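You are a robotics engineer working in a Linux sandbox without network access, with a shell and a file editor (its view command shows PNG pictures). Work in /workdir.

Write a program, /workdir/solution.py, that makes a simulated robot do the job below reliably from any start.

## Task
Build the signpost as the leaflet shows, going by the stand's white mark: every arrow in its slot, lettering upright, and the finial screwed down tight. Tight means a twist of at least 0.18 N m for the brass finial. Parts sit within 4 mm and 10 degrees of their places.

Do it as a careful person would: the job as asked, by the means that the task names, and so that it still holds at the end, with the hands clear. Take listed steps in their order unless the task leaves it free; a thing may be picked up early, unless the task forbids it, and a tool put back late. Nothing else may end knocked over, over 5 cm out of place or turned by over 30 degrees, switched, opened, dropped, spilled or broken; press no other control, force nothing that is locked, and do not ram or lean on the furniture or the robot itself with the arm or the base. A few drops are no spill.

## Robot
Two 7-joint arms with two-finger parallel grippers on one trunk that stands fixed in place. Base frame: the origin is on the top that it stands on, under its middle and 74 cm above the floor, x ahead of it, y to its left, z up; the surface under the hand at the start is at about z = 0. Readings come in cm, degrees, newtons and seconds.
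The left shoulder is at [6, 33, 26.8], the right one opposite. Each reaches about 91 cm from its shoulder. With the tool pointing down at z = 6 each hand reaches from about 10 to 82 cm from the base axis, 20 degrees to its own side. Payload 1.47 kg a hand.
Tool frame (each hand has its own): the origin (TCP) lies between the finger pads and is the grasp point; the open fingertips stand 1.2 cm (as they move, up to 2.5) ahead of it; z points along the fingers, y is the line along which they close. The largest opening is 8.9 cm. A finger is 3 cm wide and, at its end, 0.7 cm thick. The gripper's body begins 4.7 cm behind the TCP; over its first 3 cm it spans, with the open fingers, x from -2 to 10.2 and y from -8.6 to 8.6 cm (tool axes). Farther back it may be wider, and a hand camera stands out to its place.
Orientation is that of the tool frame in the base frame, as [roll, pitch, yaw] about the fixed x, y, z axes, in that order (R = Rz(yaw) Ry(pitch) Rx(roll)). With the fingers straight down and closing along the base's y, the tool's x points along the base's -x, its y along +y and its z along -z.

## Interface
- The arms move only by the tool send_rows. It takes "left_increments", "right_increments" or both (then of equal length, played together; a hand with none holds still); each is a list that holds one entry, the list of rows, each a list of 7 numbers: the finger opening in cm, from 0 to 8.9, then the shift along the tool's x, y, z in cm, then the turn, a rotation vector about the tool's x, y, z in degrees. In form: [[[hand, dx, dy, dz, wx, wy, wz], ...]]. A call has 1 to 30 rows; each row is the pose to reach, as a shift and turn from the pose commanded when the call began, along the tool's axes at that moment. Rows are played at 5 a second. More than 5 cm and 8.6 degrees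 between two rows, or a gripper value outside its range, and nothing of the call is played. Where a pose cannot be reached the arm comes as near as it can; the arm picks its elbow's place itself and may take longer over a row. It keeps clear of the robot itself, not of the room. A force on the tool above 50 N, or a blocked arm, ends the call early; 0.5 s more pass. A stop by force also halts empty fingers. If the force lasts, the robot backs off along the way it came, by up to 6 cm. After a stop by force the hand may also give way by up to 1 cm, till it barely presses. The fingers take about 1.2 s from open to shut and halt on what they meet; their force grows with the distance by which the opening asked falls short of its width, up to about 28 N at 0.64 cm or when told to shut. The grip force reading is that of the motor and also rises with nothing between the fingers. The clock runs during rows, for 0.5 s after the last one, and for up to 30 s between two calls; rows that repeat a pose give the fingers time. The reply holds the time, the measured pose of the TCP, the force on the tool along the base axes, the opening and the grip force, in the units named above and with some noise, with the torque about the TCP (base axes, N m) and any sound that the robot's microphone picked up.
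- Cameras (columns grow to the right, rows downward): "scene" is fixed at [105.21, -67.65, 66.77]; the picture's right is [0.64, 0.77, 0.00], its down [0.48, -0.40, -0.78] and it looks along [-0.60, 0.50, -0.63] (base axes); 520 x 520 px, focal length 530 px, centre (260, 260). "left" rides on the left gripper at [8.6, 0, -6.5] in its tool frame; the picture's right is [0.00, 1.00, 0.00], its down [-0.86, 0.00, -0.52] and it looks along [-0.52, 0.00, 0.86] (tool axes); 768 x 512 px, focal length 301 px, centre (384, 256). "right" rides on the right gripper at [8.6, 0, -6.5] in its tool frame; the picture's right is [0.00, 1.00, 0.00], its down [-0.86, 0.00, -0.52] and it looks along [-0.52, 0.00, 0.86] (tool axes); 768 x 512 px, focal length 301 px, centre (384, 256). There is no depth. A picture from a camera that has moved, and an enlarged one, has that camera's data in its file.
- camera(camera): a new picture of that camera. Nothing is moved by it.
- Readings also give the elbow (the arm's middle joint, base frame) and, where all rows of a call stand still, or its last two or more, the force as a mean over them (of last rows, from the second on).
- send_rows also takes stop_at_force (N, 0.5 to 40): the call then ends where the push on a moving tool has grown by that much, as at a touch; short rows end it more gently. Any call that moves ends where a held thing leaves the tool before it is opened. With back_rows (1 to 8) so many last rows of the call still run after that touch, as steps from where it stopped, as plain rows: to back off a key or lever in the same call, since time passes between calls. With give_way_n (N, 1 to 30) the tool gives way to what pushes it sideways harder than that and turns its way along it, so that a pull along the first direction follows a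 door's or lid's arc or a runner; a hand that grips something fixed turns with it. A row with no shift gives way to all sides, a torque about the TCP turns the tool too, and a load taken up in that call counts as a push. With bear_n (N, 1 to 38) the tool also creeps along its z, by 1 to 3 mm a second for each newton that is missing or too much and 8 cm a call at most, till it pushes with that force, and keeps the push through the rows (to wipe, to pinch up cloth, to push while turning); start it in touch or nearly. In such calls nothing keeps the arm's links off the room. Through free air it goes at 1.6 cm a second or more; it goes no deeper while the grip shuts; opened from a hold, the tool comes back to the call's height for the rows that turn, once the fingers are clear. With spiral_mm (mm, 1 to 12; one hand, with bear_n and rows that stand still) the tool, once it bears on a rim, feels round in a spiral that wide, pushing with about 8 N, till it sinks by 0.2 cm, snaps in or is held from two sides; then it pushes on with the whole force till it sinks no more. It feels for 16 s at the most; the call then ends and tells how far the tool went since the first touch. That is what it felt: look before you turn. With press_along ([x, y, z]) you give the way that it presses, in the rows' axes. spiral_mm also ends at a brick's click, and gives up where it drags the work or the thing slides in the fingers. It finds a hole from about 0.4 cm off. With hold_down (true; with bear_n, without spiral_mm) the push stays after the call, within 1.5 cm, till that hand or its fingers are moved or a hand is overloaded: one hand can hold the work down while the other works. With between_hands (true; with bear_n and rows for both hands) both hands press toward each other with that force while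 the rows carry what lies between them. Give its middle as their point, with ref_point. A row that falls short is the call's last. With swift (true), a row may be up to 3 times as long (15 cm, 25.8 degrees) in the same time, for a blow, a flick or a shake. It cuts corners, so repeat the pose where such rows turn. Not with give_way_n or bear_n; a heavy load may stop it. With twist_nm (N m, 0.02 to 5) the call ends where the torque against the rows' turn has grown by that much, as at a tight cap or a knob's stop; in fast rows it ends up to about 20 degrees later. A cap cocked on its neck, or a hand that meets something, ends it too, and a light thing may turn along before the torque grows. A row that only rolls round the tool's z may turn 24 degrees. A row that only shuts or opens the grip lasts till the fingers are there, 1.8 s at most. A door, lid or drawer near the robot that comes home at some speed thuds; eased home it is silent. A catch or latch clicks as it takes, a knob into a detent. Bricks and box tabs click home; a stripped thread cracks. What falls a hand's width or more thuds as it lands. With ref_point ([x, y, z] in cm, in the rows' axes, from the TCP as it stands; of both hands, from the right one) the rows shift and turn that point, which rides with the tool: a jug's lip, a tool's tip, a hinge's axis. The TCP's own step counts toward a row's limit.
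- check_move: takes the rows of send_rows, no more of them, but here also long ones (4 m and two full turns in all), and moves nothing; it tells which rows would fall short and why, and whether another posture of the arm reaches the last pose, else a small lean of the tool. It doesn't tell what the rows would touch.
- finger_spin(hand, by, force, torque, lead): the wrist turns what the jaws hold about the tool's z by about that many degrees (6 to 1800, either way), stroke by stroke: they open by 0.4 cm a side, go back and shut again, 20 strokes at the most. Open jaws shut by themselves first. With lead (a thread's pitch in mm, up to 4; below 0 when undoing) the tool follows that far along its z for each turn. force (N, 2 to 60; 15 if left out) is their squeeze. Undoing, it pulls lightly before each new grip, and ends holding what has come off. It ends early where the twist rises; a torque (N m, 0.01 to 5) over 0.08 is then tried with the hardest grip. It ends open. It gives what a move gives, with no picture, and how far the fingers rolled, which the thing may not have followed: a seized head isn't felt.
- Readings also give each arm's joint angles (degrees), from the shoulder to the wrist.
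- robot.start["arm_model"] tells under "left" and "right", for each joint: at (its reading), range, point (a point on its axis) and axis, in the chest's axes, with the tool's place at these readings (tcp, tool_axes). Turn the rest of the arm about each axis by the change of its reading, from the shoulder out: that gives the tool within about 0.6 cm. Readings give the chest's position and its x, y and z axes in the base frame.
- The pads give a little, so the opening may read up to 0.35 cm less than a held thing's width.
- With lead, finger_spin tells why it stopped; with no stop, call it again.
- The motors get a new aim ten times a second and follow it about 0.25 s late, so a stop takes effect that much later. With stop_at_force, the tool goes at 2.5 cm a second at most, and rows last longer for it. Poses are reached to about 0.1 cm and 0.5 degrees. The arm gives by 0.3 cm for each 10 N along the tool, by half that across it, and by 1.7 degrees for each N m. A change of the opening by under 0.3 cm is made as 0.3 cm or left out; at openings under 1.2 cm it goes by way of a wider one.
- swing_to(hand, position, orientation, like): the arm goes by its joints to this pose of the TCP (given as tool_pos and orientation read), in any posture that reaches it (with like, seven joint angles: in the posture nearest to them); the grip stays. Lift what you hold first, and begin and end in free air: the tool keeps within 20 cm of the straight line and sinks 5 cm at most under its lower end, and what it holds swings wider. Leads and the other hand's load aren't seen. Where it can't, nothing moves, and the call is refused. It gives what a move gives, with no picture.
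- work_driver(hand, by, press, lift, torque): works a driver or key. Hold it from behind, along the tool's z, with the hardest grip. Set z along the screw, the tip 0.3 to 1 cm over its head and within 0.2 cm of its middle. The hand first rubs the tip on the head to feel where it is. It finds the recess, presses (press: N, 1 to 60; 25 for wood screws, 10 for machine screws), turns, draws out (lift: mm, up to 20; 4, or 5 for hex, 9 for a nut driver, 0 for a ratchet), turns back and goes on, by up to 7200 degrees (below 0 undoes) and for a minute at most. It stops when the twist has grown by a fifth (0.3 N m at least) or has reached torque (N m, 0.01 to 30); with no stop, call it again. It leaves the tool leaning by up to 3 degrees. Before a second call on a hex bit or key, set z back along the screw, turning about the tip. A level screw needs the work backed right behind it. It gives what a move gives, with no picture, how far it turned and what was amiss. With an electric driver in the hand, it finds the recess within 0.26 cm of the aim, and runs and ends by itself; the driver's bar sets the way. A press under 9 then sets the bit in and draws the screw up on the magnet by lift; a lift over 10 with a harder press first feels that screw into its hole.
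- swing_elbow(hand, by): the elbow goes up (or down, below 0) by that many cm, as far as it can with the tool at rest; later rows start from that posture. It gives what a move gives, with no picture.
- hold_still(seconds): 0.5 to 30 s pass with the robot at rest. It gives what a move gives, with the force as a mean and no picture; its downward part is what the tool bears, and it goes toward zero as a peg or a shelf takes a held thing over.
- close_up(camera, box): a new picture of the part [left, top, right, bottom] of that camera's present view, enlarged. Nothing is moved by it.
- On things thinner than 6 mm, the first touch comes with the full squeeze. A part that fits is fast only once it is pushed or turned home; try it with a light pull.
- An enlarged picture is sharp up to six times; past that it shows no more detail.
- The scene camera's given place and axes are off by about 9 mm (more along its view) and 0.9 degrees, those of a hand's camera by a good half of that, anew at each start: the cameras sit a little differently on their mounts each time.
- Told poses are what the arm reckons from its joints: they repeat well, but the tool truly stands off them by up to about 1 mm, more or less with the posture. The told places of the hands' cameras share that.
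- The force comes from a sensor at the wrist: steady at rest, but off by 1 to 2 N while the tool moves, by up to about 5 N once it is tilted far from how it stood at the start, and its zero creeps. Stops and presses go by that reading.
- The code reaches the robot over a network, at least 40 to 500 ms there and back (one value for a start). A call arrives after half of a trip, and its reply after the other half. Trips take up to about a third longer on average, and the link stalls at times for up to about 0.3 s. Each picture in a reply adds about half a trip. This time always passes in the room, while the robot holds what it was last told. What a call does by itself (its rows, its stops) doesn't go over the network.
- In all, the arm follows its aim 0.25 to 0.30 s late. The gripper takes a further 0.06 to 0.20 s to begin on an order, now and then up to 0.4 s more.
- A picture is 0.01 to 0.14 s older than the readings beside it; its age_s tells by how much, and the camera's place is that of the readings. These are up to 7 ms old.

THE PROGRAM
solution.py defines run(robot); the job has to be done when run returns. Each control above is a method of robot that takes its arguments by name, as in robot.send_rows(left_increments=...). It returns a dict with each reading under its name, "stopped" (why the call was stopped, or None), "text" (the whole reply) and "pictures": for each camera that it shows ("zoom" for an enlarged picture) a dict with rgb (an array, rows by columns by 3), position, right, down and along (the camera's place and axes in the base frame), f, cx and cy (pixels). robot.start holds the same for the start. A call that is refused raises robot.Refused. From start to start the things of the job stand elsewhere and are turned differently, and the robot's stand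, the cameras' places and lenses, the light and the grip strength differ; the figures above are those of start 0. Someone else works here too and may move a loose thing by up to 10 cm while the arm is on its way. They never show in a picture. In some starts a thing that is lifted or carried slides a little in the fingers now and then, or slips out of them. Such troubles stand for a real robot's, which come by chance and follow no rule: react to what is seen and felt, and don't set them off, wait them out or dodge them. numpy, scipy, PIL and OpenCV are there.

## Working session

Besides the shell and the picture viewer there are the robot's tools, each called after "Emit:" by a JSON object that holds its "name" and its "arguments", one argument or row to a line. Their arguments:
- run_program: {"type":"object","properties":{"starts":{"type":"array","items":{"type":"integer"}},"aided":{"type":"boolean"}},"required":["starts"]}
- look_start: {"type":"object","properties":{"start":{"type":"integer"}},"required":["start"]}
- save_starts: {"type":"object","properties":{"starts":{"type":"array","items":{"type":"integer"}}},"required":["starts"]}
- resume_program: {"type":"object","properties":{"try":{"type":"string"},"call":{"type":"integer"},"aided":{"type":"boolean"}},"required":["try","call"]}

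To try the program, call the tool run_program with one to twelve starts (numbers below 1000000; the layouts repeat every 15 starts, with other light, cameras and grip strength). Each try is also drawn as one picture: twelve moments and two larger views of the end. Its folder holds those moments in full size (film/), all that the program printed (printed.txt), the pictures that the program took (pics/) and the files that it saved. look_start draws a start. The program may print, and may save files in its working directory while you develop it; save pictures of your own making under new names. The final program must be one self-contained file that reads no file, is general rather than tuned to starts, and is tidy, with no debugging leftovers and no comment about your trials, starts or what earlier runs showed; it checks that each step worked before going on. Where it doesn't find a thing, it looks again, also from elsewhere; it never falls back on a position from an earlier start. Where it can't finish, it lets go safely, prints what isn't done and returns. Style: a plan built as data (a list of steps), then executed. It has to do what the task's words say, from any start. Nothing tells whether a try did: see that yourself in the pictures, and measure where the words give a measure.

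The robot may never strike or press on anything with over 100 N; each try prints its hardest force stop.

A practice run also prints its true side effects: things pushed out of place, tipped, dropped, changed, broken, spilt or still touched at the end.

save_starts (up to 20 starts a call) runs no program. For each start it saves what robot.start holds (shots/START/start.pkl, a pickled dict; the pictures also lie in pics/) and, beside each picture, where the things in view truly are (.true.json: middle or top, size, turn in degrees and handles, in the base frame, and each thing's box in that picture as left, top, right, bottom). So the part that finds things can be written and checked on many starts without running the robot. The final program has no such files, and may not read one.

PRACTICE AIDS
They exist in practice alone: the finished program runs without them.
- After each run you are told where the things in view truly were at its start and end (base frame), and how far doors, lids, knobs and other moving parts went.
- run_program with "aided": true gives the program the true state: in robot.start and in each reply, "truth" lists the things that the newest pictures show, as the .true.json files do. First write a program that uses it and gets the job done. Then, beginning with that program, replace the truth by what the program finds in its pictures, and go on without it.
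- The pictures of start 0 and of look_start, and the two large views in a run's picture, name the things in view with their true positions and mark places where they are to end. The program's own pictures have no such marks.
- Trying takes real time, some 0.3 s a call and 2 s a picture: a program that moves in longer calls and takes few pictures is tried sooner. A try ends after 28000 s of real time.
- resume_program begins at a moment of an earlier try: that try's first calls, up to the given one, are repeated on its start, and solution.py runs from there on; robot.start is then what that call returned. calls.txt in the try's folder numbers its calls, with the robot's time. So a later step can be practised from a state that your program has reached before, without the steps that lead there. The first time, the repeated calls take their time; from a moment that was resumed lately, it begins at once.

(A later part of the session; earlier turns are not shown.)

```bash
cd /workdir && cat dev/src/40_vision.py dev/src/45_search.py
```

```text
# ---------------------------------------------------------------- fitting shapes to pictures

FREE = (3.0, 3.0, 3.0, 40.0, 40.0, 40.0)    # how far a fit may stray: along x, y, z and about them
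WOBBLE = 0.0012                             # by what angle (radians) a camera may look off its told way
SWELL = 0.008                               # by what share a thing may look larger or smaller than its shape


class View:
    """A picture, the pose of its camera, and the boxes that are in its way: the fingers and their load."""

    def __init__(self, picture, arm=None):
        self.rgb, self.arm, self.blinds, self.load = picture["rgb"], arm, [], []
        self.told = shift(*picture["position"])
        axes = np.transpose([picture["right"], picture["down"], picture["along"]])
        self.told[:3, :3] = Rotation.from_matrix(axes).as_matrix()
        self.f, self.centre = picture["f"], np.array([picture["cx"], picture["cy"]]) - 0.5
        self.size = np.array(self.rgb.shape[1::-1])
        self.images, self.edges = {}, (0, None)

    @property
    def pose(self):
        return self.told if self.arm is None or self.arm.mount is None else self.told @ self.arm.mount

    def project(self, points):
        """The pixels and the depths of points."""
        pose = self.pose
        local = (points - pose[:3, 3]) @ pose[:3, :3]
        depth = np.maximum(local[..., 2], 0.1)
        return self.centre + self.f * local[..., :2] / depth[..., None], depth

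    def inside(self, pixels, margin=4):
        return ((pixels > margin) & (pixels < self.size - 1 - margin)).all(-1)

    def footprint(self):
        """The picture's corners on the table."""
        pixels = np.array([[0, 0], [1, 0], [1, 1], [0, 1]]) * self.size
        rays = np.c_[(pixels - self.centre) / self.f, np.ones(4)] @ self.pose[:3, :3].T
        rays /= norm(rays, axis=1, keepdims=True)
        return self.pose[:3, 3] + rays * self.pose[2, 3] / np.maximum(-rays[:, 2:], 0.6)

    def sees(self, points, others=()):
        shown = self.inside(self.project(points)[0])
        for boxes, slack in ((self.blinds + self.load, -0.03), (others, 0.12)):
            shown[shown] = ~hidden(points[shown], self.pose[:3, 3], boxes, slack)
        return shown

    def image(self, blur):
        """The picture, smoothed, on a scale on which dark and light edges count alike."""
        level = int(np.clip(np.round(np.log2(blur)), 0, 3))
        if level not in self.images:
            self.images[level] = cv2.GaussianBlur(np.sqrt(self.rgb.astype(np.float32) + 6), (0, 0), 0.8 * 2 ** level)
        return self.images[level], 2 ** level

    def outline(self, shape, pose, others=()):
        """A shape's edge points in sight, with their pixels, their normals there and the cm per pixel."""
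        if not self.inside(self.project(apply(pose, shape.hull))[0], -60).any():
            return np.zeros((0, 3)), np.zeros((0, 2)), np.zeros((0, 2)), np.zeros(0)
        points, tangents = shape.outline(apply(inv(pose), self.pose[:3, 3]))
        points, tangents = apply(pose, points), tangents @ pose[:3, :3].T
        pixels, depth = self.project(points)
        ways = (self.project(points + 0.01 * tangents)[0] - pixels) * 100 * depth[:, None] / self.f
        lengths = norm(ways, axis=1)
        keep = self.sees(points, others) & (lengths > 0.2)
        normals = ways[keep][:, ::-1] * [1, -1] / lengths[keep, None]
        return points[keep], pixels[keep], normals, depth[keep] / self.f


def sample(image, pixels):
    pixels = pixels.astype(np.float32)
    return cv2.remap(image, pixels[..., 0], pixels[..., 1], cv2.INTER_LINEAR, borderMode=cv2.BORDER_REPLICATE)


def find_edges(view, shape, pose, reach, others, nudge):
    """Looks across each edge of the shape for one in the picture; the nudge shifts (cm) and swells the shape in it.

    Returns for each point how its place across the edge changes with a step of the pose and of the nudge,
    how far off the picture's edge lies (cm), how clear that edge is (0 to 1), and the cm per pixel.
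    """
    points, pixels, normals, scale = view.outline(shape, pose, others)
    if len(points) < 8:
        return np.zeros((0, 9)), np.zeros(0), np.zeros(0), np.zeros(0)
    spokes = pixels - pixels.mean(0)
    pixels = pixels + nudge[:2] / scale[:, None] + nudge[2] * spokes
    stride = np.maximum(reach / scale / 8, 0.4)
    image, blur = view.image(np.median(stride))
    taps = np.arange(-10, 11)
    across = pixels[:, None] + (stride[:, None] * taps)[..., None] * normals[:, None]
    along = (normals[:, ::-1] * [1, -1] * np.clip(0.07 / scale, 1, 5)[:, None])[:, None]
    strip = sum(sample(image, across + k * along) for k in (-1, 0, 1)) / 3
    slope = norm(strip[:, 2:] - strip[:, :-2], axis=2) / (2 * stride[:, None]) * blur
    before, middle, after = slope[:, :-2], slope[:, 1:-1], slope[:, 2:]
    clear = middle ** 2 / (middle ** 2 + 0.2 ** 2) * ((middle >= before) & (middle > after))
    best = np.argmax(clear * middle ** 0.3 * np.exp(-(taps[2:-2] / 8) ** 2), axis=1)
    before, middle, after, clear = (values[np.arange(len(best)), best] for values in (before, middle, after, clear))
    offset = best - 8 + np.clip(0.5 * (after - before) / np.maximum(2 * middle - before - after, 1e-6), -0.5, 0.5)
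    inward = -((pixels - view.centre) * normals).sum(1) / view.f
    pull = np.c_[normals, inward] @ view.pose[:3, :3].T @ pose[:3, :3]
    turning = np.radians(np.cross(apply(inv(pose), points), pull))
    return np.c_[pull, turning, normals, (spokes * normals).sum(1) * scale], offset * stride * scale, clear, scale


@dataclass
class Fit:
    pose: np.ndarray
    score: float            # the share of the shape's edges that the pictures bear out
    count: int              # how many edge points were in sight
    doubt: np.ndarray       # the pose's covariance, in its own axes


def fit(shape, pose, views, others=(), slack=FREE, reaches=(0.3, 0.2, 0.12, 0.08)):
    """Moves a shape till its edges lie on those of the pictures; slack (deviations or a covariance) holds it back."""
    expected, doubt = pose, np.diag(np.square(slack)) if np.ndim(slack) == 1 else slack
    wobbles = [[WOBBLE * norm(view.pose[:3, 3] - pose[:3, 3])] * 2 + [SWELL] for view in views]
    tie, nudges = inv(block_diag(doubt, np.diag(np.square(wobbles).ravel()))), np.zeros((len(views), 3))
    for reach in (*reaches, reaches[-1]):
        found = [find_edges(view, shape, pose, reach, others, nudge) for view, nudge in zip(views, nudges)]
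        slopes, offsets, clear, scale = (np.concatenate(column) for column in zip(*found))
        if len(offsets) < 8:
            return Fit(pose, 0.0, 0, doubt)
        slopes = np.c_[slopes[:, :6], block_diag(*(columns[0][:, 6:] for columns in found))]
        spread = np.hypot(0.015, 0.6 * scale)
        trust = clear / spread ** 2 * min(1.0, 40 * len(views) / len(offsets))
        astray, step = np.r_[to_step(inv(expected) @ pose), nudges.ravel()], np.zeros(len(tie))
        for width in np.array([1.0, 0.6, 0.4, 0.3]) * reach:
            misses = offsets - slopes @ step
            weights = trust / (1 + (misses / np.maximum(width, spread)) ** 2) ** 2
            weight = slopes.T * weights @ slopes + tie
            step = np.linalg.solve(weight, slopes.T * weights @ offsets - tie @ astray)
        pose, nudges = pose @ from_step(step[:6]), nudges + step[6:].reshape(-1, 3)
    score = np.mean(clear * np.exp(-0.5 * ((offsets - slopes @ step) / (1.4 * spread)) ** 2))
    return Fit(pose, float(score), len(offsets), inv(weight)[:6, :6])


def edge_maps(view, reach):
    """For eight directions, how strong (in %) an edge of that direction lies within reach pixels of each pixel."""
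    radius = int(np.clip(np.round(reach), 1, 12))
    if view.edges[0] != radius:
        image, blur = view.image(radius / 4)
        dx, dy = (cv2.Sobel(image, cv2.CV_32F, *order, scale=blur / 8) for order in ((1, 0), (0, 1)))
        xx, xy, yy = (np.einsum("ijk,ijk->ij", *pair) for pair in ((dx, dx), (dx, dy), (dy, dy)))
        strength, double = 100 * np.hypot(2 * xy, xx - yy) / (xx + yy + 0.25 ** 2), np.arctan2(2 * xy, xx - yy)
        window = cv2.getStructuringElement(cv2.MORPH_ELLIPSE, (radius | 1, radius | 1))
        maps = (np.uint8(strength * cv2.pow(np.maximum(np.cos(double - k * np.pi / 4), 0), 3)) for k in range(8))
        maps = np.int8([cv2.GaussianBlur(cv2.dilate(layer, window), (0, 0), radius / 2) for layer in maps])
        view.edges = radius, maps - np.int8(0.6 * maps.mean(0))
    return view.edges[1]


def sweep(shape, pose, views, offsets, reach, others=(), most=70):
    """How well the shape's edges meet those of the pictures when it is shifted by each of the offsets."""
    total, count = np.zeros(len(offsets)), np.zeros(len(offsets))
    for view in views:
        points, pixels, normals, scale = view.outline(shape, pose, others)
        if len(points) < 12:
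            continue
        maps = edge_maps(view, reach * view.f / view.project(pose[:3, 3])[1])
        pick = np.linspace(0, len(points) - 1, min(most, len(points))).astype(int)
        ways = np.round(np.arctan2(normals[pick, 1], normals[pick, 0]) * 8 / np.pi).astype(int) % 8
        spots = view.project(points[pick] + offsets[:, None])[0]
        shown = view.inside(spots, 0)
        spots = np.where(shown[..., None], spots + 0.5, 0).astype(int)
        total += (maps[ways, spots[..., 1], spots[..., 0]] * shown).sum(1)
        count += shown.sum(1)
    return total / (count + 15)


def grid(radius, spacing):
    """Level offsets that fill a circle."""
    line = np.arange(-int(radius / spacing), int(radius / spacing) + 1) * spacing
    offsets = np.stack(np.meshgrid(line, line, [0.0]), -1).reshape(-1, 3)
    return offsets[norm(offsets, axis=1) <= radius]


def align(shape, pose, views, radius, others=(), **options):
    """A fit from a pose that may be off by the radius."""
    offsets = grid(radius, max(0.1, radius / 12))
    best = offsets[np.argmax(sweep(shape, pose, views, offsets, max(0.12, radius / 12), others))]
    return fit(shape, shift(*best) @ pose, views, others, **options)
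# ---------------------------------------------------------------- finding things in pictures

PARTS = ("block", "arrow", "roof", "collar", "finial")
# How each kind can lie: its turn from upright, the turn about the vertical after which it looks the same,
# and the step in which that turn is tried.
LYING = {
    "stand": [(turn(), 360, 6)],
    "board": [(turn(), 180, 1.5)],
    "block": [(turn(), 90, 9), (turn(x=180), 90, 9), (turn(x=90), 360, 9)],
    "arrow": [(turn(), 360, 6), (turn(x=90), 360, 6)],
    "roof": [(turn(), 0, 20), (turn(x=180), 0, 20)],
    "collar": [(turn(), 90, 11.25), (turn(x=90), 180, 11.25)],
    "finial": [(turn(), 0, 20), (turn(y=84), 360, 15)],
}


def lowest(kind, pose):
    """The height of a thing's lowest point."""
    return apply(pose, SHAPES[kind].hull)[:, 2].min()


def resting(kind, attitude, height=0.0):
    """The pose in which a thing with that attitude stands at that height."""
    return shift(z=height - lowest(kind, attitude)) @ attitude


def rests(kind, attitude, period, step, tipped):
    """Yields how a thing may rest: its pose, the turns to try, and how far outside a board it may then be."""
    yaws = np.arange(0, period or 1, step)
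    yield resting(kind, attitude), yaws, (0.5, np.inf)
    if kind in PARTS:
        yield resting(kind, attitude, BOARD_TOP), yaws, (-np.inf, 0.8)
    for tip, way in itertools.product((12, 23) if tipped else (), np.arange(0, period or 1, 45)):
        tipping = turn(z=way) @ turn(y=tip) @ turn(z=-way)
        yield resting(kind, tipping @ attitude), np.arange(0, 360, step), (-1.0, 5.0)


def unexplained(view, boards, solids):
    """A mask of the pixels that show neither one of the solids nor the edge of a board."""
    mask = np.ones(view.size[::-1], np.int8)
    for part in [*solids, *view.blinds, *view.load]:
        pixels, depth = view.project(skin([part], 8.0))
        if (depth > 1).any():
            shadow = cv2.convexHull(np.int32(pixels[depth > 1]))
            cv2.polylines(cv2.fillConvexPoly(mask, shadow, 0), [shadow], True, 0, 4)
    for pose in boards:
        _, pixels, normals, scale = view.outline(SHAPES["board"], pose)
        for pixel, run in zip(pixels, normals[:, ::-1] * [0.5, -0.5] / scale[:, None]):
            cv2.line(mask, np.int32(pixel - run), np.int32(pixel + run), 0, 5)
    return mask


class EdgeSpace:
    """Where the views agree on level edges of unknown things: a map for each height and direction."""

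    RISE, LAYERS = 0.6, 12

    def __init__(self, views, cell, boards=(), solids=()):
        self.cell, self.frame = cell, turn(z=heading(views[0].pose[:3, 0]))
        spots = apply(inv(self.frame), np.concatenate([view.footprint() for view in views]))
        self.frame = self.frame @ shift(*spots.min(0)[:2])
        size = tuple(int(side / cell) for side in np.ptp(spots, axis=0)[:2])
        masks = [unexplained(view, boards, solids) for view in views]
        middles = [view.footprint().mean(0) * [1, 1, 0] for view in views]
        edges = [edge_maps(view, cell * view.f / view.project(middle)[1]) * mask
                 for view, middle, mask in zip(views, middles, masks)]
        self.maps = np.array([self.layer(k * self.RISE, size, zip(views, middles, masks, edges))
                              for k in range(self.LAYERS)])
        table = np.ones(size[::-1], np.uint8)
        for pose in boards:
            cv2.fillConvexPoly(table, self.shadow("board", pose), 0)
        self.outside = (away(table == 0) - away(table == 1)) * cell

    def layer(self, height, size, pictures):
        maps, seen = np.zeros((8, *size[::-1]), np.float32), 0.5
        for view, middle, mask, edges in pictures:
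            spots = apply(inv(self.frame), middle) + [[0, 0, height], [5, 0, height], [5, 5, height], [0, 5, height]]
            pixels = view.project(apply(self.frame, spots))[0]
            warp = cv2.getPerspectiveTransform(np.float32(pixels), np.float32(spots[:, :2] / self.cell))
            for way in range(8):
                run = level(22.5 * way)[:2] @ (pixels[[1, 3]] - pixels[0])
                maps[way] += cv2.warpPerspective(np.int16(edges[round(heading(run) / 22.5 + 4) % 8]), warp, size)
            seen = seen + cv2.warpPerspective(np.uint8(mask), warp, size)
        return np.int16(maps / np.maximum(seen, 2.0))

    def shadow(self, kind, pose):
        """The cells under a thing."""
        cells = apply(inv(self.frame) @ pose, SHAPES[kind].hull)[:, :2] / self.cell
        return cv2.convexHull(np.int32(np.round(cells)))

    def peaks(self, kind, lying, tipped, count):
        """Yields the poses at which the outline of a thing that lies so meets the edges best."""
        best, which, poses = np.zeros(self.outside.shape, np.int16), np.zeros(self.outside.shape, np.int16), []
        for rest, yaws, (least, most) in rests(kind, *lying, tipped):
            points, tangents = SHAPES[kind].outline(apply(inv(rest), 300 * UP))
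            points, tangents = apply(rest, points), tangents @ rest[:3, :3].T
            keep = np.flatnonzero((abs(tangents[:, 2]) < 0.8) & (points[:, 2] < (self.LAYERS - 0.5) * self.RISE))
            keep = keep[np.linspace(0, len(keep) - 1, 64).astype(int)]
            rim = int(norm(points[keep, :2], axis=1).max() / self.cell) + 2
            allowed = ((self.outside >= least) & (self.outside <= most))[rim:-rim, rim:-rim]
            left, top, columns, rows = cv2.boundingRect(np.uint8(allowed))
            allowed = allowed[top:top + rows, left:left + columns]
            window = np.s_[top + rim:top + rim + rows, left + rim:left + rim + columns]
            for yaw in yaws:
                cells = np.round(apply(turn(z=yaw), points[keep]) / [self.cell, self.cell, self.RISE]).astype(int)
                ways = np.round((heading(tangents[keep].T) + yaw) / 22.5).astype(int) % 8
                score = np.zeros(allowed.shape, np.int16)
                for (x, y, layer), way in zip((cells + [left + rim, top + rim, 0]).tolist(), ways.tolist()):
                    score += self.maps[layer, way, y:y + rows, x:x + columns]
                better = (score > best[window]) & allowed
                best[window][better], which[window][better] = score[better], len(poses)
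                poses.append(turn(z=yaw) @ rest)
        for _ in range(count):
            y, x = np.unravel_index(np.argmax(best), best.shape)
            if best[y, x] < 64 * 12:
                return
            pose = self.frame @ shift(x * self.cell, y * self.cell) @ poses[which[y, x]]
            yield pose
            cv2.fillConvexPoly(best, self.shadow(kind, pose), 0)


def refine(kind, pose, views, others):
    """Fits a thing from a rough pose, and from those that are easily taken for it."""
    shape, starts = SHAPES[kind], [pose]
    if kind not in PARTS:
        return fit(shape, pose, views, others, slack=(2, 2, 0.05, 0.05, 0.05, 4), reaches=(0.6, 0.4, 0.3, 0.2))
    if kind == "arrow":
        starts = [pose @ shift(slide) @ turn(z=flip) for slide in (0, -0.5, 0.5, -1.1, 1.1) for flip in (0, 180)]
    if kind in ("roof", "finial"):
        starts = [shift(z=rise) @ pose for rise in (0, -0.5, 0.5)]
    best = Fit(pose, 0.0, 0, None)
    for count, start in enumerate(starts):
        found = fit(shape, start, views, others, (1, 1, 1, 15, 15, 15), (0.4, 0.3, 0.2, 0.12))
        best = found if found.score > best.score else best
        if count and not 0.33 < best.score < 0.82:
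            break
    return laid_flat(kind, best, views, others)


def laid_flat(kind, found, views, others):
    """The fit of a part that lies flat on the table or a board, if the pictures bear that out as well."""
    axis = np.argmax(np.abs(found.pose[2, :3]))
    lean = np.cross(found.pose[:3, axis] * np.sign(found.pose[2, axis]), UP)
    angle = np.degrees(np.arcsin(min(norm(lean), 1.0)))
    if (axis < 2 if kind == "finial" else angle > 16):
        return found
    pose = shift(*found.pose[:3, 3]) @ turn(*unit(lean + 1e-12) * angle)
    pose[:3, :3] = pose[:3, :3] @ found.pose[:3, :3]
    pose = resting(kind, pose, BOARD_TOP * (lowest(kind, pose) > BOARD_TOP / 2))
    slack = np.r_[[1.0] * 3, [0.15] * 3]
    slack[[axis, axis + 3]] = 0.05, 10
    flat = fit(SHAPES[kind], pose, views, others, slack, (0.3, 0.2, 0.12))
    return flat if flat.score > found.score - (0.15 if angle < 8 or kind == "finial" else 0.04) else found


def calibrate(arm, views, stand, others=()):
    """Finds from views of the stand how the hand's camera sits on its mount.

    Returns the stand's pose, or None if the views don't agree.
    """
    arm.mount = np.eye(4)
    prior = np.diag(1 / np.square([0.7] * 6 + [9, 9, 0.07, 0.04, 0.04, 9]))
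    for radius in (2.2, 0.6, 0.2, 0.2):
        tilt = to_step(inv(shift(*stand[:2, 3]) @ turn(z=heading(stand[:3, 0]))) @ stand)
        sightings = []
        for view in views:
            found = align(SHAPES["stand"], stand, [view], radius, others, slack=(2, 2, 1.5, 1, 1, 3))
            if found.score > 0.4:
                swing = carry(inv(stand) @ view.pose)
                trust = inv(found.doubt + swing * np.repeat([0.03, 0.04], 3) ** 2 @ swing.T)
                sightings.append((np.c_[-swing, np.eye(6)], to_step(inv(stand) @ found.pose), trust))
        misses = np.zeros(len(sightings))
        for _ in range(5):
            weight, wanted = prior, -prior @ np.r_[to_step(arm.mount), tilt]
            for (slopes, offset, trust), miss in zip(sightings, misses):
                pull = slopes.T @ trust / (1 + miss / 8)
                weight, wanted = weight + pull @ slopes, wanted + pull @ offset
            step = np.linalg.solve(weight, wanted)
            misses = np.array([(slopes @ step - offset) @ trust @ (slopes @ step - offset)
                               for slopes, offset, trust in sightings])
        arm.mount, stand = arm.mount @ from_step(step[:6]), stand @ from_step(step[6:])
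    if (misses < 30).sum() >= len(views) - 1:
        return stand
    arm.mount = None
    return None


def find_leaflet(views, near):
    """Looks for the leaflet about a place; the first view faces it."""
    shape, offsets, rough = SHAPES["leaflet"], grid(26, 0.9), []
    for yaw in heading(views[0].pose[:3, 3] - near) + np.arange(-36, 37, 3):
        pose = shift(*near[:2]) @ turn(z=yaw)
        scores = sweep(shape, pose, views[:1], offsets, 1.0, most=140)
        for _ in range(2):
            best = offsets[np.argmax(scores)]
            rough.append((scores.max(), shift(*best) @ pose))
            scores[norm(offsets - best, axis=1) < 3] = -np.inf
    rough.sort(key=lambda entry: -entry[0])
    fits = [fit(shape, pose, views, slack=(2, 2, 0.1, 0.1, 0.1, 3), reaches=(1.2, 0.8, 0.5, 0.3))
            for _, pose in rough[:8]]
    return max(fits, key=lambda found: found.score)
```

```bash
cd /workdir && cat dev/src/48_lettering.py dev/src/50_scene.py dev/src/65_plan.py dev/src/90_run.py
```

```text
# ---------------------------------------------------------------- telling the arrows apart

# Each arrow's word, and its paint as the logarithms of its red, green and blue over those of a board.
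ARROWS = {
    "yellow": ("HENS", (0.41, 0.47, -0.16)), "blue": ("POND", (-0.92, -0.33, 0.58)),
    "red": ("BARN", (0.17, -0.47, -0.15)), "orange": ("GATE", (0.38, 0.01, -0.2)),
    "green": ("WOODS", (-0.78, -0.04, -0.19)), "white": ("HOME", (0.32, 0.51, 0.86)),
    "purple": ("HERBS", (-0.4, -0.52, 0.45)), "pink": ("ROSES", (0.4, 0.22, 0.73)),
    "black": ("BEES", (-0.93, -0.74, -0.36)),
}


def paint(pose, half, views, others):
    """The logarithms of the usual colour on the upper face of a box."""
    axis = np.argmax(np.abs(pose[2, :3]))
    spots = np.stack(np.meshgrid(*[np.linspace(-0.65, 0.65, 7)] * 3), -1).reshape(-1, 3)
    spots[:, axis] = np.sign(pose[2, axis])
    spots = apply(pose, np.unique(spots, axis=0) * half)
    colours = [sample(view.rgb, view.project(spots)[0][None])[0][view.sees(spots, others)] for view in views]
    return np.log(np.median(np.concatenate([[[128] * 3], *colours]), axis=0) + 8)


def ink(picture):
    """The lettering in a picture of a plain face, cut to its extent and brought to a standard size and contrast."""
    grey = cv2.GaussianBlur(np.float32(picture.sum(2)), (0, 0), 1)
    grey *= np.sign(grey[8:-8].mean() - np.median(np.c_[grey[8:-8, :4], grey[8:-8, -4:]]))
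    grey -= np.percentile(grey, 12, axis=1, keepdims=True)
    marked = grey > 0.45 * np.percentile(grey, 97)
    rows, columns = (np.flatnonzero(marked.mean(axis) > 0.06) for axis in (1, 0))
    if len(rows) < 5 or len(columns) < 20:
        return np.zeros((20, 80))
    word = cv2.resize(grey[rows[0]:rows[-1] + 1, columns[0]:columns[-1] + 1], (80, 20), interpolation=cv2.INTER_AREA)
    word = cv2.GaussianBlur(word, (0, 0), 1.3)
    return unit(word - word.mean())


@lru_cache(maxsize=None)
def printed(word):
    sheet = np.zeros((60, 220, 3), np.uint8)
    return ink(cv2.putText(sheet, word, (15, 45), cv2.FONT_HERSHEY_SIMPLEX, 1.4, (255, 255, 255), 5).astype(float))


def face_picture(pose, view, others):
    """An arrow's lettered face as it would look from straight ahead, or None if the view shows it poorly."""
    sight = apply(inv(pose), view.pose[:3, 3])
    side = np.sign(sight[1])
    along, up = np.meshgrid(-0.1 - side * np.linspace(-3.4, 3.4, 136), np.linspace(1.0, -1.0, 40))
    spots = apply(pose, np.stack([along, 0 * up + 0.6 * side, up], -1))
    if view.f * abs(sight[1]) / (sight @ sight) < 7 or not view.sees(spots[::4, ::8].reshape(-1, 3), others).all():
        return None
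    return sample(view.rgb, view.project(spots)[0]).astype(float)


def uprightness(word, pose, views, others):
    """How much better an arrow's faces show the word the right way up than upside down."""
    pictures = [face_picture(pose, view, others) for view in views]
    marks = [ink(picture) for picture in pictures if picture is not None]
    return sum(np.sum((mark - mark[::-1, ::-1]) * printed(word)) for mark in marks)
# ---------------------------------------------------------------- what is on the table

COUNTS = {"board": 2, "block": 4, "arrow": 9, "roof": 1, "collar": 1, "finial": 1}
# The rounds of a search: which kinds, how many of their ways to lie, whether tipped too, and the score asked.
SEARCHES = [(["board"], 1, False, 0.45), (PARTS[:4], 1, False, 0.68), (PARTS, 3, False, 0.68),
            (PARTS, 3, True, 0.6), (PARTS, 3, True, 0.42)]


@dataclass(eq=False)
class Thing:
    kind: str
    pose: np.ndarray
    sure: bool = True           # whether its pose is beyond doubt, an arrow's top and bottom included
    colour: str = ""
    seat: np.ndarray = None     # its pose in the stand's frame, once it is on the stand

    def __str__(self):
        return f"{self.colour} {self.kind}".strip()

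    @property
    def shape(self):
        return SHAPES[self.kind]

    @property
    def at(self):
        return self.pose[:3, 3]


class Scene:
    """The things as they were last seen."""

    def __init__(self):
        self.things = []
        self.mirages = []       # what looked like a part, but was none when seen closely

    def all(self, *kinds):
        return [thing for thing in self.things if thing.kind in kinds]

    def loose(self, *kinds):
        return [thing for thing in self.all(*kinds) if thing.seat is None]

    @property
    def stand(self):
        return next(iter(self.all("stand")), None)

    def put_stand(self, pose):
        self.stand.pose = pose
        for thing in self.things:
            if thing.seat is not None:
                thing.pose = pose @ thing.seat

    def bulk(self, *but):
        """The room that is taken, as boxes."""
        return TRUNK + [part for thing in self.things if thing not in but
                        for part in moved(thing.pose, thing.shape.bulk)]

    def tall(self, *but):
        """The boxes that an arm's links might meet."""
        return [part for part in self.bulk(*but) if corners([part])[:, 2].max() > 6.5]

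    def blinds(self, pose, *but):
        """The boxes that may hide a thing at that pose."""
        near = [thing for thing in self.things if thing not in but and
                (thing.kind in ("stand", "board", "leaflet") or norm(thing.at - pose[:3, 3]) < 14 + thing.at[2])]
        return TRUNK[:2] + [part for thing in near for part in moved(thing.pose, thing.shape.bulk)]

    def lacking(self, kind):
        return COUNTS[kind] - len(self.all(kind))

    def fits_in(self, kind, pose):
        """Whether a thing could be there, with all the others where they are."""
        if any(mirage.kind == kind and norm(mirage.at - pose[:3, 3]) < 1.5 for mirage in self.mirages):
            return False
        inner = apply(pose, 0.7 * SHAPES[kind].hull)
        inner = np.r_[inner, (inner + pose[:3, 3]) / 2, [pose[:3, 3]]]
        return inner[:, 2].min() > -0.1 and distances(inner, self.bulk()).min() > -0.1

    def confirm(self, thing, views, radius=0.5):
        """Fits a thing that was seen before; returns the fit."""
        others = self.blinds(thing.pose, thing)
        if thing.kind not in PARTS:
            return align(thing.shape, thing.pose, views, radius, others, slack=(0.3, 0.3, 0.05, 0.05, 0.05, 0.5),
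                         reaches=(0.4, 0.3, 0.2, 0.12))
        found = align(thing.shape, thing.pose, views, radius, others, slack=(0.3, 0.3, 0.3, 3, 3, 3))
        return found if thing.seat is not None else laid_flat(thing.kind, found, views, others)

    def discover(self, views):
        """Searches the views for the things that are lacking, the plainly lying ones first."""
        for kinds, ways, tipped, enough in SEARCHES:
            kinds, boards = [kind for kind in kinds if self.lacking(kind)], self.all("board")
            if not kinds:
                continue
            space = EdgeSpace(views, 0.3, [board.pose for board in boards], self.bulk(*boards))
            candidates = [(kind, refine(kind, pose, views, self.blinds(pose)))
                          for kind in kinds for lying in LYING[kind][:ways]
                          for pose in space.peaks(kind, lying, tipped, self.lacking(kind) + len(self.mirages) + 2)]
            for kind, found in sorted(candidates, key=lambda candidate: -candidate[1].score):
                if found.score > enough and self.lacking(kind) and self.fits_in(kind, found.pose):
                    plain = kind != "arrow" and found.score > 0.72 and slant(found.pose) < 1
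                    self.things.append(Thing(kind, found.pose, sure=plain or kind == "board"))

    def name_arrows(self, views):
        """Gives the arrows that have no colour yet those that are left over."""
        arrows = [arrow for arrow in self.all("arrow") if not arrow.colour]
        colours = [colour for colour in ARROWS if all(arrow.colour != colour for arrow in self.all("arrow"))]
        wood = np.mean([paint(*moved(board.pose, board.shape.bulk)[0], views, self.bulk(board))
                        for board in self.all("board")], axis=0)
        paints = [paint(arrow.pose, (4.7, 0.6, 1.3), views, self.blinds(arrow.pose, arrow)) - wood for arrow in arrows]
        gaps = np.array([[norm(seen - ARROWS[colour][1]) for colour in colours] for seen in paints])
        for row, column in zip(*linear_sum_assignment(gaps)) if arrows else ():
            arrows[row].colour = colours[column]

    def settle(self, thing, views):
        """Makes sure of a part from close views; an arrow's word tells its top from its bottom."""
        others = self.blinds(thing.pose, thing)
        found = refine(thing.kind, thing.pose, views, others)
        if found.score < 0.58:
            return
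        thing.pose, thing.sure = found.pose, True
        if thing.kind == "arrow":
            margin = uprightness(ARROWS[thing.colour][0], thing.pose, views, others)
            thing.pose, thing.sure = thing.pose @ turn(x=180 * (margin < 0)), abs(margin) > 0.3
# ---------------------------------------------------------------- the plan

@dataclass
class Step:
    """A part and its place: the height of its middle and, for an arrow, its way from the mark (anticlockwise)."""
    kind: str
    height: float
    colour: str = ""
    way: float = 0.0

    def __str__(self):
        return f"{self.name} at {self.height:.1f} cm"

    @property
    def name(self):
        return f"{self.colour} {self.kind}".strip()

    @property
    def seat(self):
        """The part's pose in the stand's frame."""
        return turn(z=self.way) @ shift(ARROW_OUT * (self.kind == "arrow"), 0, self.height)

    @property
    def lead(self):
        """The point of the part that goes in first, in its own frame."""
        return np.array([-4.5 * (self.kind == "arrow"), 0, lowest(self.kind, turn())])

    @property
    def entry(self):
        """How far above its seat the part enters its slot or meets what goes through it."""
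        if self.kind == "arrow":
            return BLOCK_HEIGHT / 2 - SLOT_FLOOR
        return (STUD_TOP if self.kind in ("roof", "finial") else POST_TOP) - self.height - self.lead[2]

    @property
    def block_height(self):
        """For an arrow, the height of its block's middle."""
        return self.height + self.lead[2] - SLOT_FLOOR


# The leaflet's tiers from the bottom up: each is a block with these arrows.
TIERS = [{"yellow": 0, "blue": -90, "red": 90}, {"orange": -90, "green": 180},
         {"white": 0, "purple": 90}, {"pink": -90, "black": 90}]


def make_plan():
    plan, top = [Step("collar", FOOT_TOP + COLLAR_HEIGHT / 2)], FOOT_TOP + COLLAR_HEIGHT
    for arrows in TIERS:
        middle, top = top + BLOCK_HEIGHT / 2, top + BLOCK_HEIGHT
        plan += [Step("block", middle)]
        plan += [Step("arrow", middle + SLOT_FLOOR + 1.3, colour, way) for colour, way in arrows.items()]
    return plan + [Step("roof", top + 0.7), Step("finial", top + 1.4 + 1.65)]
def run(robot):
    builder, plan = Builder(robot), make_plan()
    trouble = Astray("nothing has been seen yet")
    while plan and builder.achieve(plan[0], trouble):
        plan, trouble = plan[1:], None
    builder.finish()
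    for step in plan:
        print(f"not done: {step}")
```

```bash
cd /workdir && cat dev/src/60_planner.py
```

```text
# ---------------------------------------------------------------- choosing grasps and ways

SAFE = 28.5                 # above this height the hand is clear of everything on the table
SPARE = 0.9                 # how much wider than a thing the fingers open
PAD_HALF, PAD_LENGTH = 1.5, 3.6
WOUND_BACK = 105            # how far the wrist is turned back before it starts the finial on its thread
# For each kind: the zone that the pads may press on, the least area of it to cover, and the attitudes in
# which the fingers come down on it and close along y.
GRIP_ZONES = {
    "arrow": (box((-3.7, 3.4), (-0.6, 0.6), (-1.3, 1.3)), 0.8,
              [turn(z=yaw) @ turn(x=roll) for yaw in (0, 180) for roll in (0, 90, 180, 270)]),
    "block": (box((-2.5, 2.5), (-2.5, 2.5), (-1.7, 1.7)), 2.5, [turn(), turn(y=180)]),
    "collar": (box((-1.5, 1.5), (-1.5, 1.5), (-2.0, 2.0)), 2.0, [turn()]),
    "roof": (box((-0.8, 0.8), (-2.9, 2.9), (-0.7, 0.2)), 0.75, [turn(), turn(y=180)]),
    "finial": (box((-0.5, 0.5), (-1.32, 1.32), (-0.13, 0.87)), 0.93, [turn(), turn(y=84), turn(y=-84)]),
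}
# The turns that leave each kind as it is.
SYMMETRIES = {
    "arrow": [turn()],
    "block": [turn(z=yaw) for yaw in range(0, 360, 90)],
    "collar": [turn(z=yaw) @ turn(x=roll) for yaw in range(0, 360, 90) for roll in (0, 180)],
    "roof": [turn(z=yaw) for yaw in range(0, 360, 15)],
    "finial": [turn(z=yaw) for yaw in range(0, 360, 15)],
}
# How each kind may be set down for a new grasp: its attitude, the turns to try, and what that costs.
STAGINGS = {
    "arrow": [(turn(), range(0, 360, 30), 4), (turn(y=-90), range(0, 360, 30), 6),
              (turn(x=90), range(0, 360, 60), 4), (turn(x=-90), range(0, 360, 60), 4)],
    "block": [(turn(), (0, 30, 60), 4), (turn(y=90), range(0, 360, 45), 4)],
    "collar": [(turn(), (0, 30, 60), 4)],
    "roof": [(turn(), (0,), 4), (turn(y=90), range(0, 360, 45), 8)],
    "finial": [(turn(), (0,), 4), (turn(y=84), range(0, 360, 45), 6)],
}


@dataclass
class Grasps:
    """Ways to hold a thing: the tool's poses in its frame, its width there, and how poor each hold is."""
    tools: np.ndarray
    widths: np.ndarray
    costs: np.ndarray


@lru_cache(maxsize=None)
def grasps(kind):
    zone, least, attitudes = GRIP_ZONES[kind]
    found, surface = [], skin(SHAPES[kind].bulk, 1.0)
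    for attitude in attitudes:
        rest = resting(kind, attitude)
        middle, half = rest @ zone[0], zone[1]
        across = np.argmax(np.abs(middle[1, :3]))
        width = round(2 * half[across], 2)
        lines = [[0.0] if axis == across else np.arange(0.05 - h, h, 0.1) for axis, h in enumerate(half)]
        face = apply(middle, np.stack(np.meshgrid(*lines), -1).reshape(-1, 3))
        tip, stride = finger_tip(width), 0.3 + 0.13 * half[0]
        work = apply(rest, [-4.5 * (kind == "arrow"), 0, 0])
        for lean, gap, along in itertools.product(np.arange(-75, 53, 7.5), (0.2, 0.35, 0.9, 1.6), range(-5, 6)):
            height = gap + PAD_HALF * abs(np.sin(np.radians(lean)))
            tool = shift(along * stride, 0, height) @ downward(0, lean) @ shift(z=-tip)
            x, _, z = apply(inv(tool), face).T
            patch = face[(np.abs(x) < PAD_HALF) & (z < tip) & (z > tip - PAD_LENGTH)]
            if 0.01 * len(patch) < least:
                continue
            if distances(apply(inv(tool) @ rest, surface), hand_boxes(width + SPARE)[4:]).min() > 0.3:
                spread = np.sqrt(patch.var(0).sum())
                found.append((inv(rest) @ tool, width, 1.5 / spread + 0.25 * abs(patch[:, 0].mean() - work[0])))
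    tools, widths, costs = map(np.array, zip(*found))
    return Grasps(tools, widths, costs - costs.min())


class Relief:
    """The height of everything on the table, widened by each of some margins."""

    CELL, CORNER, SIZE = 0.15, np.array([-45.0, -100.0]), np.array([1050, 1200])
    MARGINS = (0.15, 0.3, 0.6, 1.2)

    def __init__(self, boxes):
        self.heights = np.zeros(self.SIZE, np.float32)
        for part in boxes:
            ends = self.cells(corners([part]))
            rows, columns = (slice(low, high + 1) for low, high in zip(ends.min(0), ends.max(0)))
            enter, leave = crossing(self.spots(np.mgrid[rows, columns], 200), -UP, *part)
            self.heights[rows, columns] = np.maximum(self.heights[rows, columns], (enter < leave) * (200 - enter))
        self.layers = [self.widened(self.heights, margin) + margin for margin in self.MARGINS]

    def cells(self, points):
        return np.clip(((points[..., :2] - self.CORNER) / self.CELL).astype(int), 0, self.SIZE - 1)

    def spots(self, cells, height):
        x, y = (self.CORNER[axis] + (cells[axis] + 0.5) * self.CELL for axis in (0, 1))
        return np.stack([x, y, 0 * x + height], -1)

    def widened(self, heights, margin):
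        return cv2.dilate(heights, cv2.getStructuringElement(cv2.MORPH_ELLIPSE, (2 * round(margin / self.CELL) + 1,) * 2))

    def margins(self, poses, points):
        """For each of the poses, how many of the margins the points keep."""
        points = points @ np.swapaxes(poses[:, :3, :3], 1, 2) + poses[:, None, :3, 3]
        cells = self.cells(points) @ [self.SIZE[1], 1]
        return sum((points[..., 2] >= layer.ravel()[cells]).all(1) for layer in self.layers)

    def crowding(self, tools, width):
        """What it costs that the hand, open and shut, comes near to other things at each of its poses."""
        fingers, body = np.array([np.inf, 2.0, 0.1, 0, 0]), np.array([np.inf, np.inf, 3.0, 0.7, 0])
        wide, shut = hand_boxes(width + SPARE), hand_boxes(width)
        ends = np.r_[skin(wide[:4], 0.4), skin(shut[:4:2], 0.6)]
        costs = np.zeros(len(tools))
        for points, prices, share in ((corners(wide[:4]), fingers, 1e-3), (corners(wide[4:]), body, 1e-3),
                                      (ends, fingers, 1), (skin(wide[4:], 1.1), body, 1)):
            live = np.flatnonzero(costs < np.inf)
            for batch in np.array_split(live, len(live) // 100 + 1):
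                costs[batch] += share * prices[self.margins(tools[batch], points)]
        return costs


@dataclass
class Route:
    """A way between the free air and a pose of the tool: the high pose, its posture, and the poses below it."""
    high: np.ndarray
    joints: np.ndarray
    above: np.ndarray
    near: np.ndarray
    tool: np.ndarray


@dataclass
class Place:
    """Where a thing is or may be put, and what each grasp costs there: by arm, symmetry and grasp."""
    pose: np.ndarray
    tools: np.ndarray
    costs: np.ndarray
    price: float = 0.0

    def strike(self, arm, tool):
        """Rules out the poses of an arm's tool that are like this one."""
        turned = np.abs(self.tools[..., :3, :3] - tool[:3, :3]).max((-1, -2))
        self.costs[arm, (norm(self.tools[..., :3, 3] - tool[:3, 3], axis=-1) < 1.6) & (turned < 0.08)] = np.inf


@dataclass
class Leg:
    """One carry of a thing: by which arm and route it is taken, how wide it is there, and where it is set down."""
    arm: Arm
    route: Route
    width: float
    stage: np.ndarray           # None if it goes to its seat


class Planner:
    """Plans how the arms can take one thing somewhere, with everything else where it is."""

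    def __init__(self, arms, scene, thing, barred):
        self.arms, self.scene, self.thing, self.barred = arms, scene, thing, barred
        self.room = scene.tall(thing)
        bases = [part for arm in arms for part in moved(shift(*arm.pivots[0, :2]), disc(9, 0, 3) + disc(7.5, 0, 34))]
        self.relief = Relief(scene.bulk(thing) + bases)
        self.routes = {}

    def place(self, pose, holds, price=0.0, seat=False):
        kind = self.thing.kind
        tools = (pose @ np.array(SYMMETRIES[kind]))[:, None] @ holds.tools
        leans = np.degrees(np.arccos(np.clip(-tools[..., 2, 2], -1, 1)))
        costs = np.where((leans < 78) & (np.abs(tools[..., 2, 1]) < 0.6), (leans / 60) ** 2, np.inf)
        costs += 6 * np.abs(tools[..., 2, 1])
        if seat and kind == "arrow":
            sight = tools[..., :3, :3] @ CAMERA_AT + tools[..., :3, 3] - apply(pose, [-4.5, 0, 0])
            costs += 2 * np.arccos(sight[..., 2] / norm(sight, axis=-1)) + np.where(holds.widths > 2, np.inf, 0)
            costs += 6 * (sight @ pose[:3, 0] < -1.2) * (pose[2, 3] < POST_TOP - BLOCK_HEIGHT)
        strains = np.array([arm.strain(tools) for arm in self.arms])
        if seat and kind == "finial":
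            costs[(leans > 6) | (norm(tools[..., :2, 3] - pose[:2, 3], axis=-1) > 0.25)] = np.inf
            strains += [2 - 2 * tools[..., :3, 0] @ level(heading(pose[:3, 3] - arm.pivots[1]) + WOUND_BACK)
                        for arm in self.arms]
        for width in set(holds.widths):
            live = (costs + strains.min(0) < np.inf) & (holds.widths == width)
            costs[live] += self.relief.crowding(tools[live], width)
        place = Place(pose, tools, costs + strains, price)
        for arm, tool in self.barred:
            place.strike(self.arms.index(arm), tool)
        return place

    def route(self, arm, tool, width, hold):
        """A way up from a pose of the tool with the thing in the fingers, or None."""
        near = shift(*3.5 * unit(UP - tool[2, 1] * tool[:3, 1])) @ tool
        above = shift(z=5) @ near
        points = np.r_[skin(hand_boxes(width + SPARE), 1.1), apply(hold, skin(self.thing.shape.bulk, 1.0))]
        rise = max(SAFE - apply(above, points)[:, 2].min(), 0)
        inward = unit((arm.pivots[1] - tool[:3, 3]) * [1, 1, 0])
        for joints in arm.postures(tool):
            joints = arm.follow([tool, near, above], joints, self.room)
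            for pull in (0, 8, 16, -8, 26) if joints is not None else ():
                path = np.array([shift(*share * (pull * inward + rise * UP)) @ above
                                 for share in np.linspace(0, 1, 21)[1:]])
                if pull and self.relief.margins(path, points).min() < 3:
                    continue
                upper = arm.follow(path[3::4], joints, self.room)
                if upper is not None:
                    return Route(path[-1], upper, above, near, tool)
        return None

    def confirm(self, place, holds, arm, grasp):
        """The route for the best way to use a grasp at a place; if there is none, poses like it are struck out."""
        tool = place.tools[np.argmin(place.costs[arm, :, grasp]), grasp]
        key = arm, tool.round(2).tobytes()
        if key not in self.routes:
            self.routes[key] = self.route(self.arms[arm], tool, holds.widths[grasp], inv(holds.tools[grasp]))
        if self.routes[key] is None:
            place.strike(arm, tool)
        return self.routes[key]

    def chain(self, start, stages, goal, holds):
        """The cost and the first leg of the cheapest way from the start, by way of two stages at most."""
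        places = [start, *stages, goal]
        prices = np.array([np.inf] + [stage.price for stage in stages] + [np.inf])
        effort = np.array([arm.reluctance for arm in self.arms])[:, None] + holds.costs
        ease = np.array([place.costs.min(1).ravel() for place in places])
        while True:
            carrying, onto, tables = ease[-1], np.full(ease.shape[1], len(places) - 1), []
            for _ in range(3 if stages else 1):
                totals = ease + carrying + effort.ravel()
                tables.append((totals.min(1), totals.argmin(1), onto))
                totals = ease + (tables[-1][0] + prices)[:, None]
                carrying, onto = totals.min(0), totals.argmin(0)
            depth = int(np.argmin([table[0][0] for table in tables]))
            if tables[depth][0][0] == np.inf:
                return np.inf, None
            at, stops = 0, []
            for _, choices, onto in tables[depth::-1]:
                stops += [(at, choices[at]), (onto[choices[at]], choices[at])]
                at = stops[-1][0]
            routes = []
            for at, choice in stops:
                routes.append(self.confirm(places[at], holds, *divmod(choice, len(holds.costs))))
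                if routes[-1] is None:
                    ease[at] = places[at].costs.min(1).ravel()
                    break
            else:
                arm, grasp = divmod(stops[0][1], len(holds.costs))
                stage = places[stops[1][0]].pose if depth else None
                return tables[depth][0][0], Leg(self.arms[arm], routes[0], holds.widths[grasp], stage)

    def free_spots(self, count):
        """Level places between the boards, the stand and the leaflet, as far as can be from other things."""
        relief, ground = self.relief, self.scene.all("board", "stand", "leaflet")
        known = np.zeros(relief.SIZE, np.uint8)
        rim = relief.cells(np.concatenate([apply(thing.pose, thing.shape.hull) for thing in ground]))
        cv2.fillConvexPoly(known, cv2.convexHull(np.int32(rim[:, ::-1])), 1)
        spots = relief.spots(np.indices(relief.SIZE), relief.heights)
        on_board = np.abs(relief.heights - BOARD_TOP) < 0.1
        flat = np.maximum(away(~on_board), away((relief.heights > 0.1) | (known == 0))) * relief.CELL > 5.2
        room = np.minimum(away(relief.heights > BOARD_TOP + 0.3), 0.6 * away(relief.heights > 8)) * relief.CELL
        stretch = np.abs(norm(spots[..., :2] - self.arms[0].pivots[1, :2], axis=-1) - 46)
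        merit = np.where(flat, np.minimum(room, 12) - 0.2 * stretch, -np.inf)
        for _ in range(count):
            best = np.unravel_index(np.argmax(merit), merit.shape)
            if merit[best] > -np.inf:
                yield spots[best]
            merit[norm(spots - spots[best], axis=-1) < 14] = -np.inf

    def stagings(self):
        """The poses in which the thing may be set down, each with its price."""
        kind = self.thing.kind
        return [(shift(*spot) @ turn(z=yaw) @ resting(kind, attitude), price + 0.2 * rank)
                for rank, spot in enumerate(self.free_spots(2))
                for attitude, yaws, price in STAGINGS[kind] for yaw in yaws]

    def next_leg(self, seat):
        """The first carry on the thing's way to its seat, or None."""
        holds = grasps(self.thing.kind)
        start, goal = self.place(self.thing.pose, holds), self.place(seat, holds, seat=True)
        cost, leg = self.chain(start, [], goal, holds)
        if cost > 9 and start.costs.min() < np.inf:
            cost, leg = self.chain(start, [self.place(pose, holds, price) for pose, price in self.stagings()], goal, holds)
        self.cost = cost
        return leg

    def way_down(self, arm, poses):
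        """The route that takes the thing in the arm's fingers to the best of the poses, or None."""
        holds = Grasps(inv(arm.hold)[None], np.array([arm.span]), np.zeros(1))
        places, index = [self.place(pose, holds) for pose in poses], self.arms.index(arm)
        while True:
            place = min(places, key=lambda place: place.costs[index].min())
            if place.costs[index].min() == np.inf:
                return None
            route = self.confirm(place, holds, index, 0)
            if route:
                return route
```

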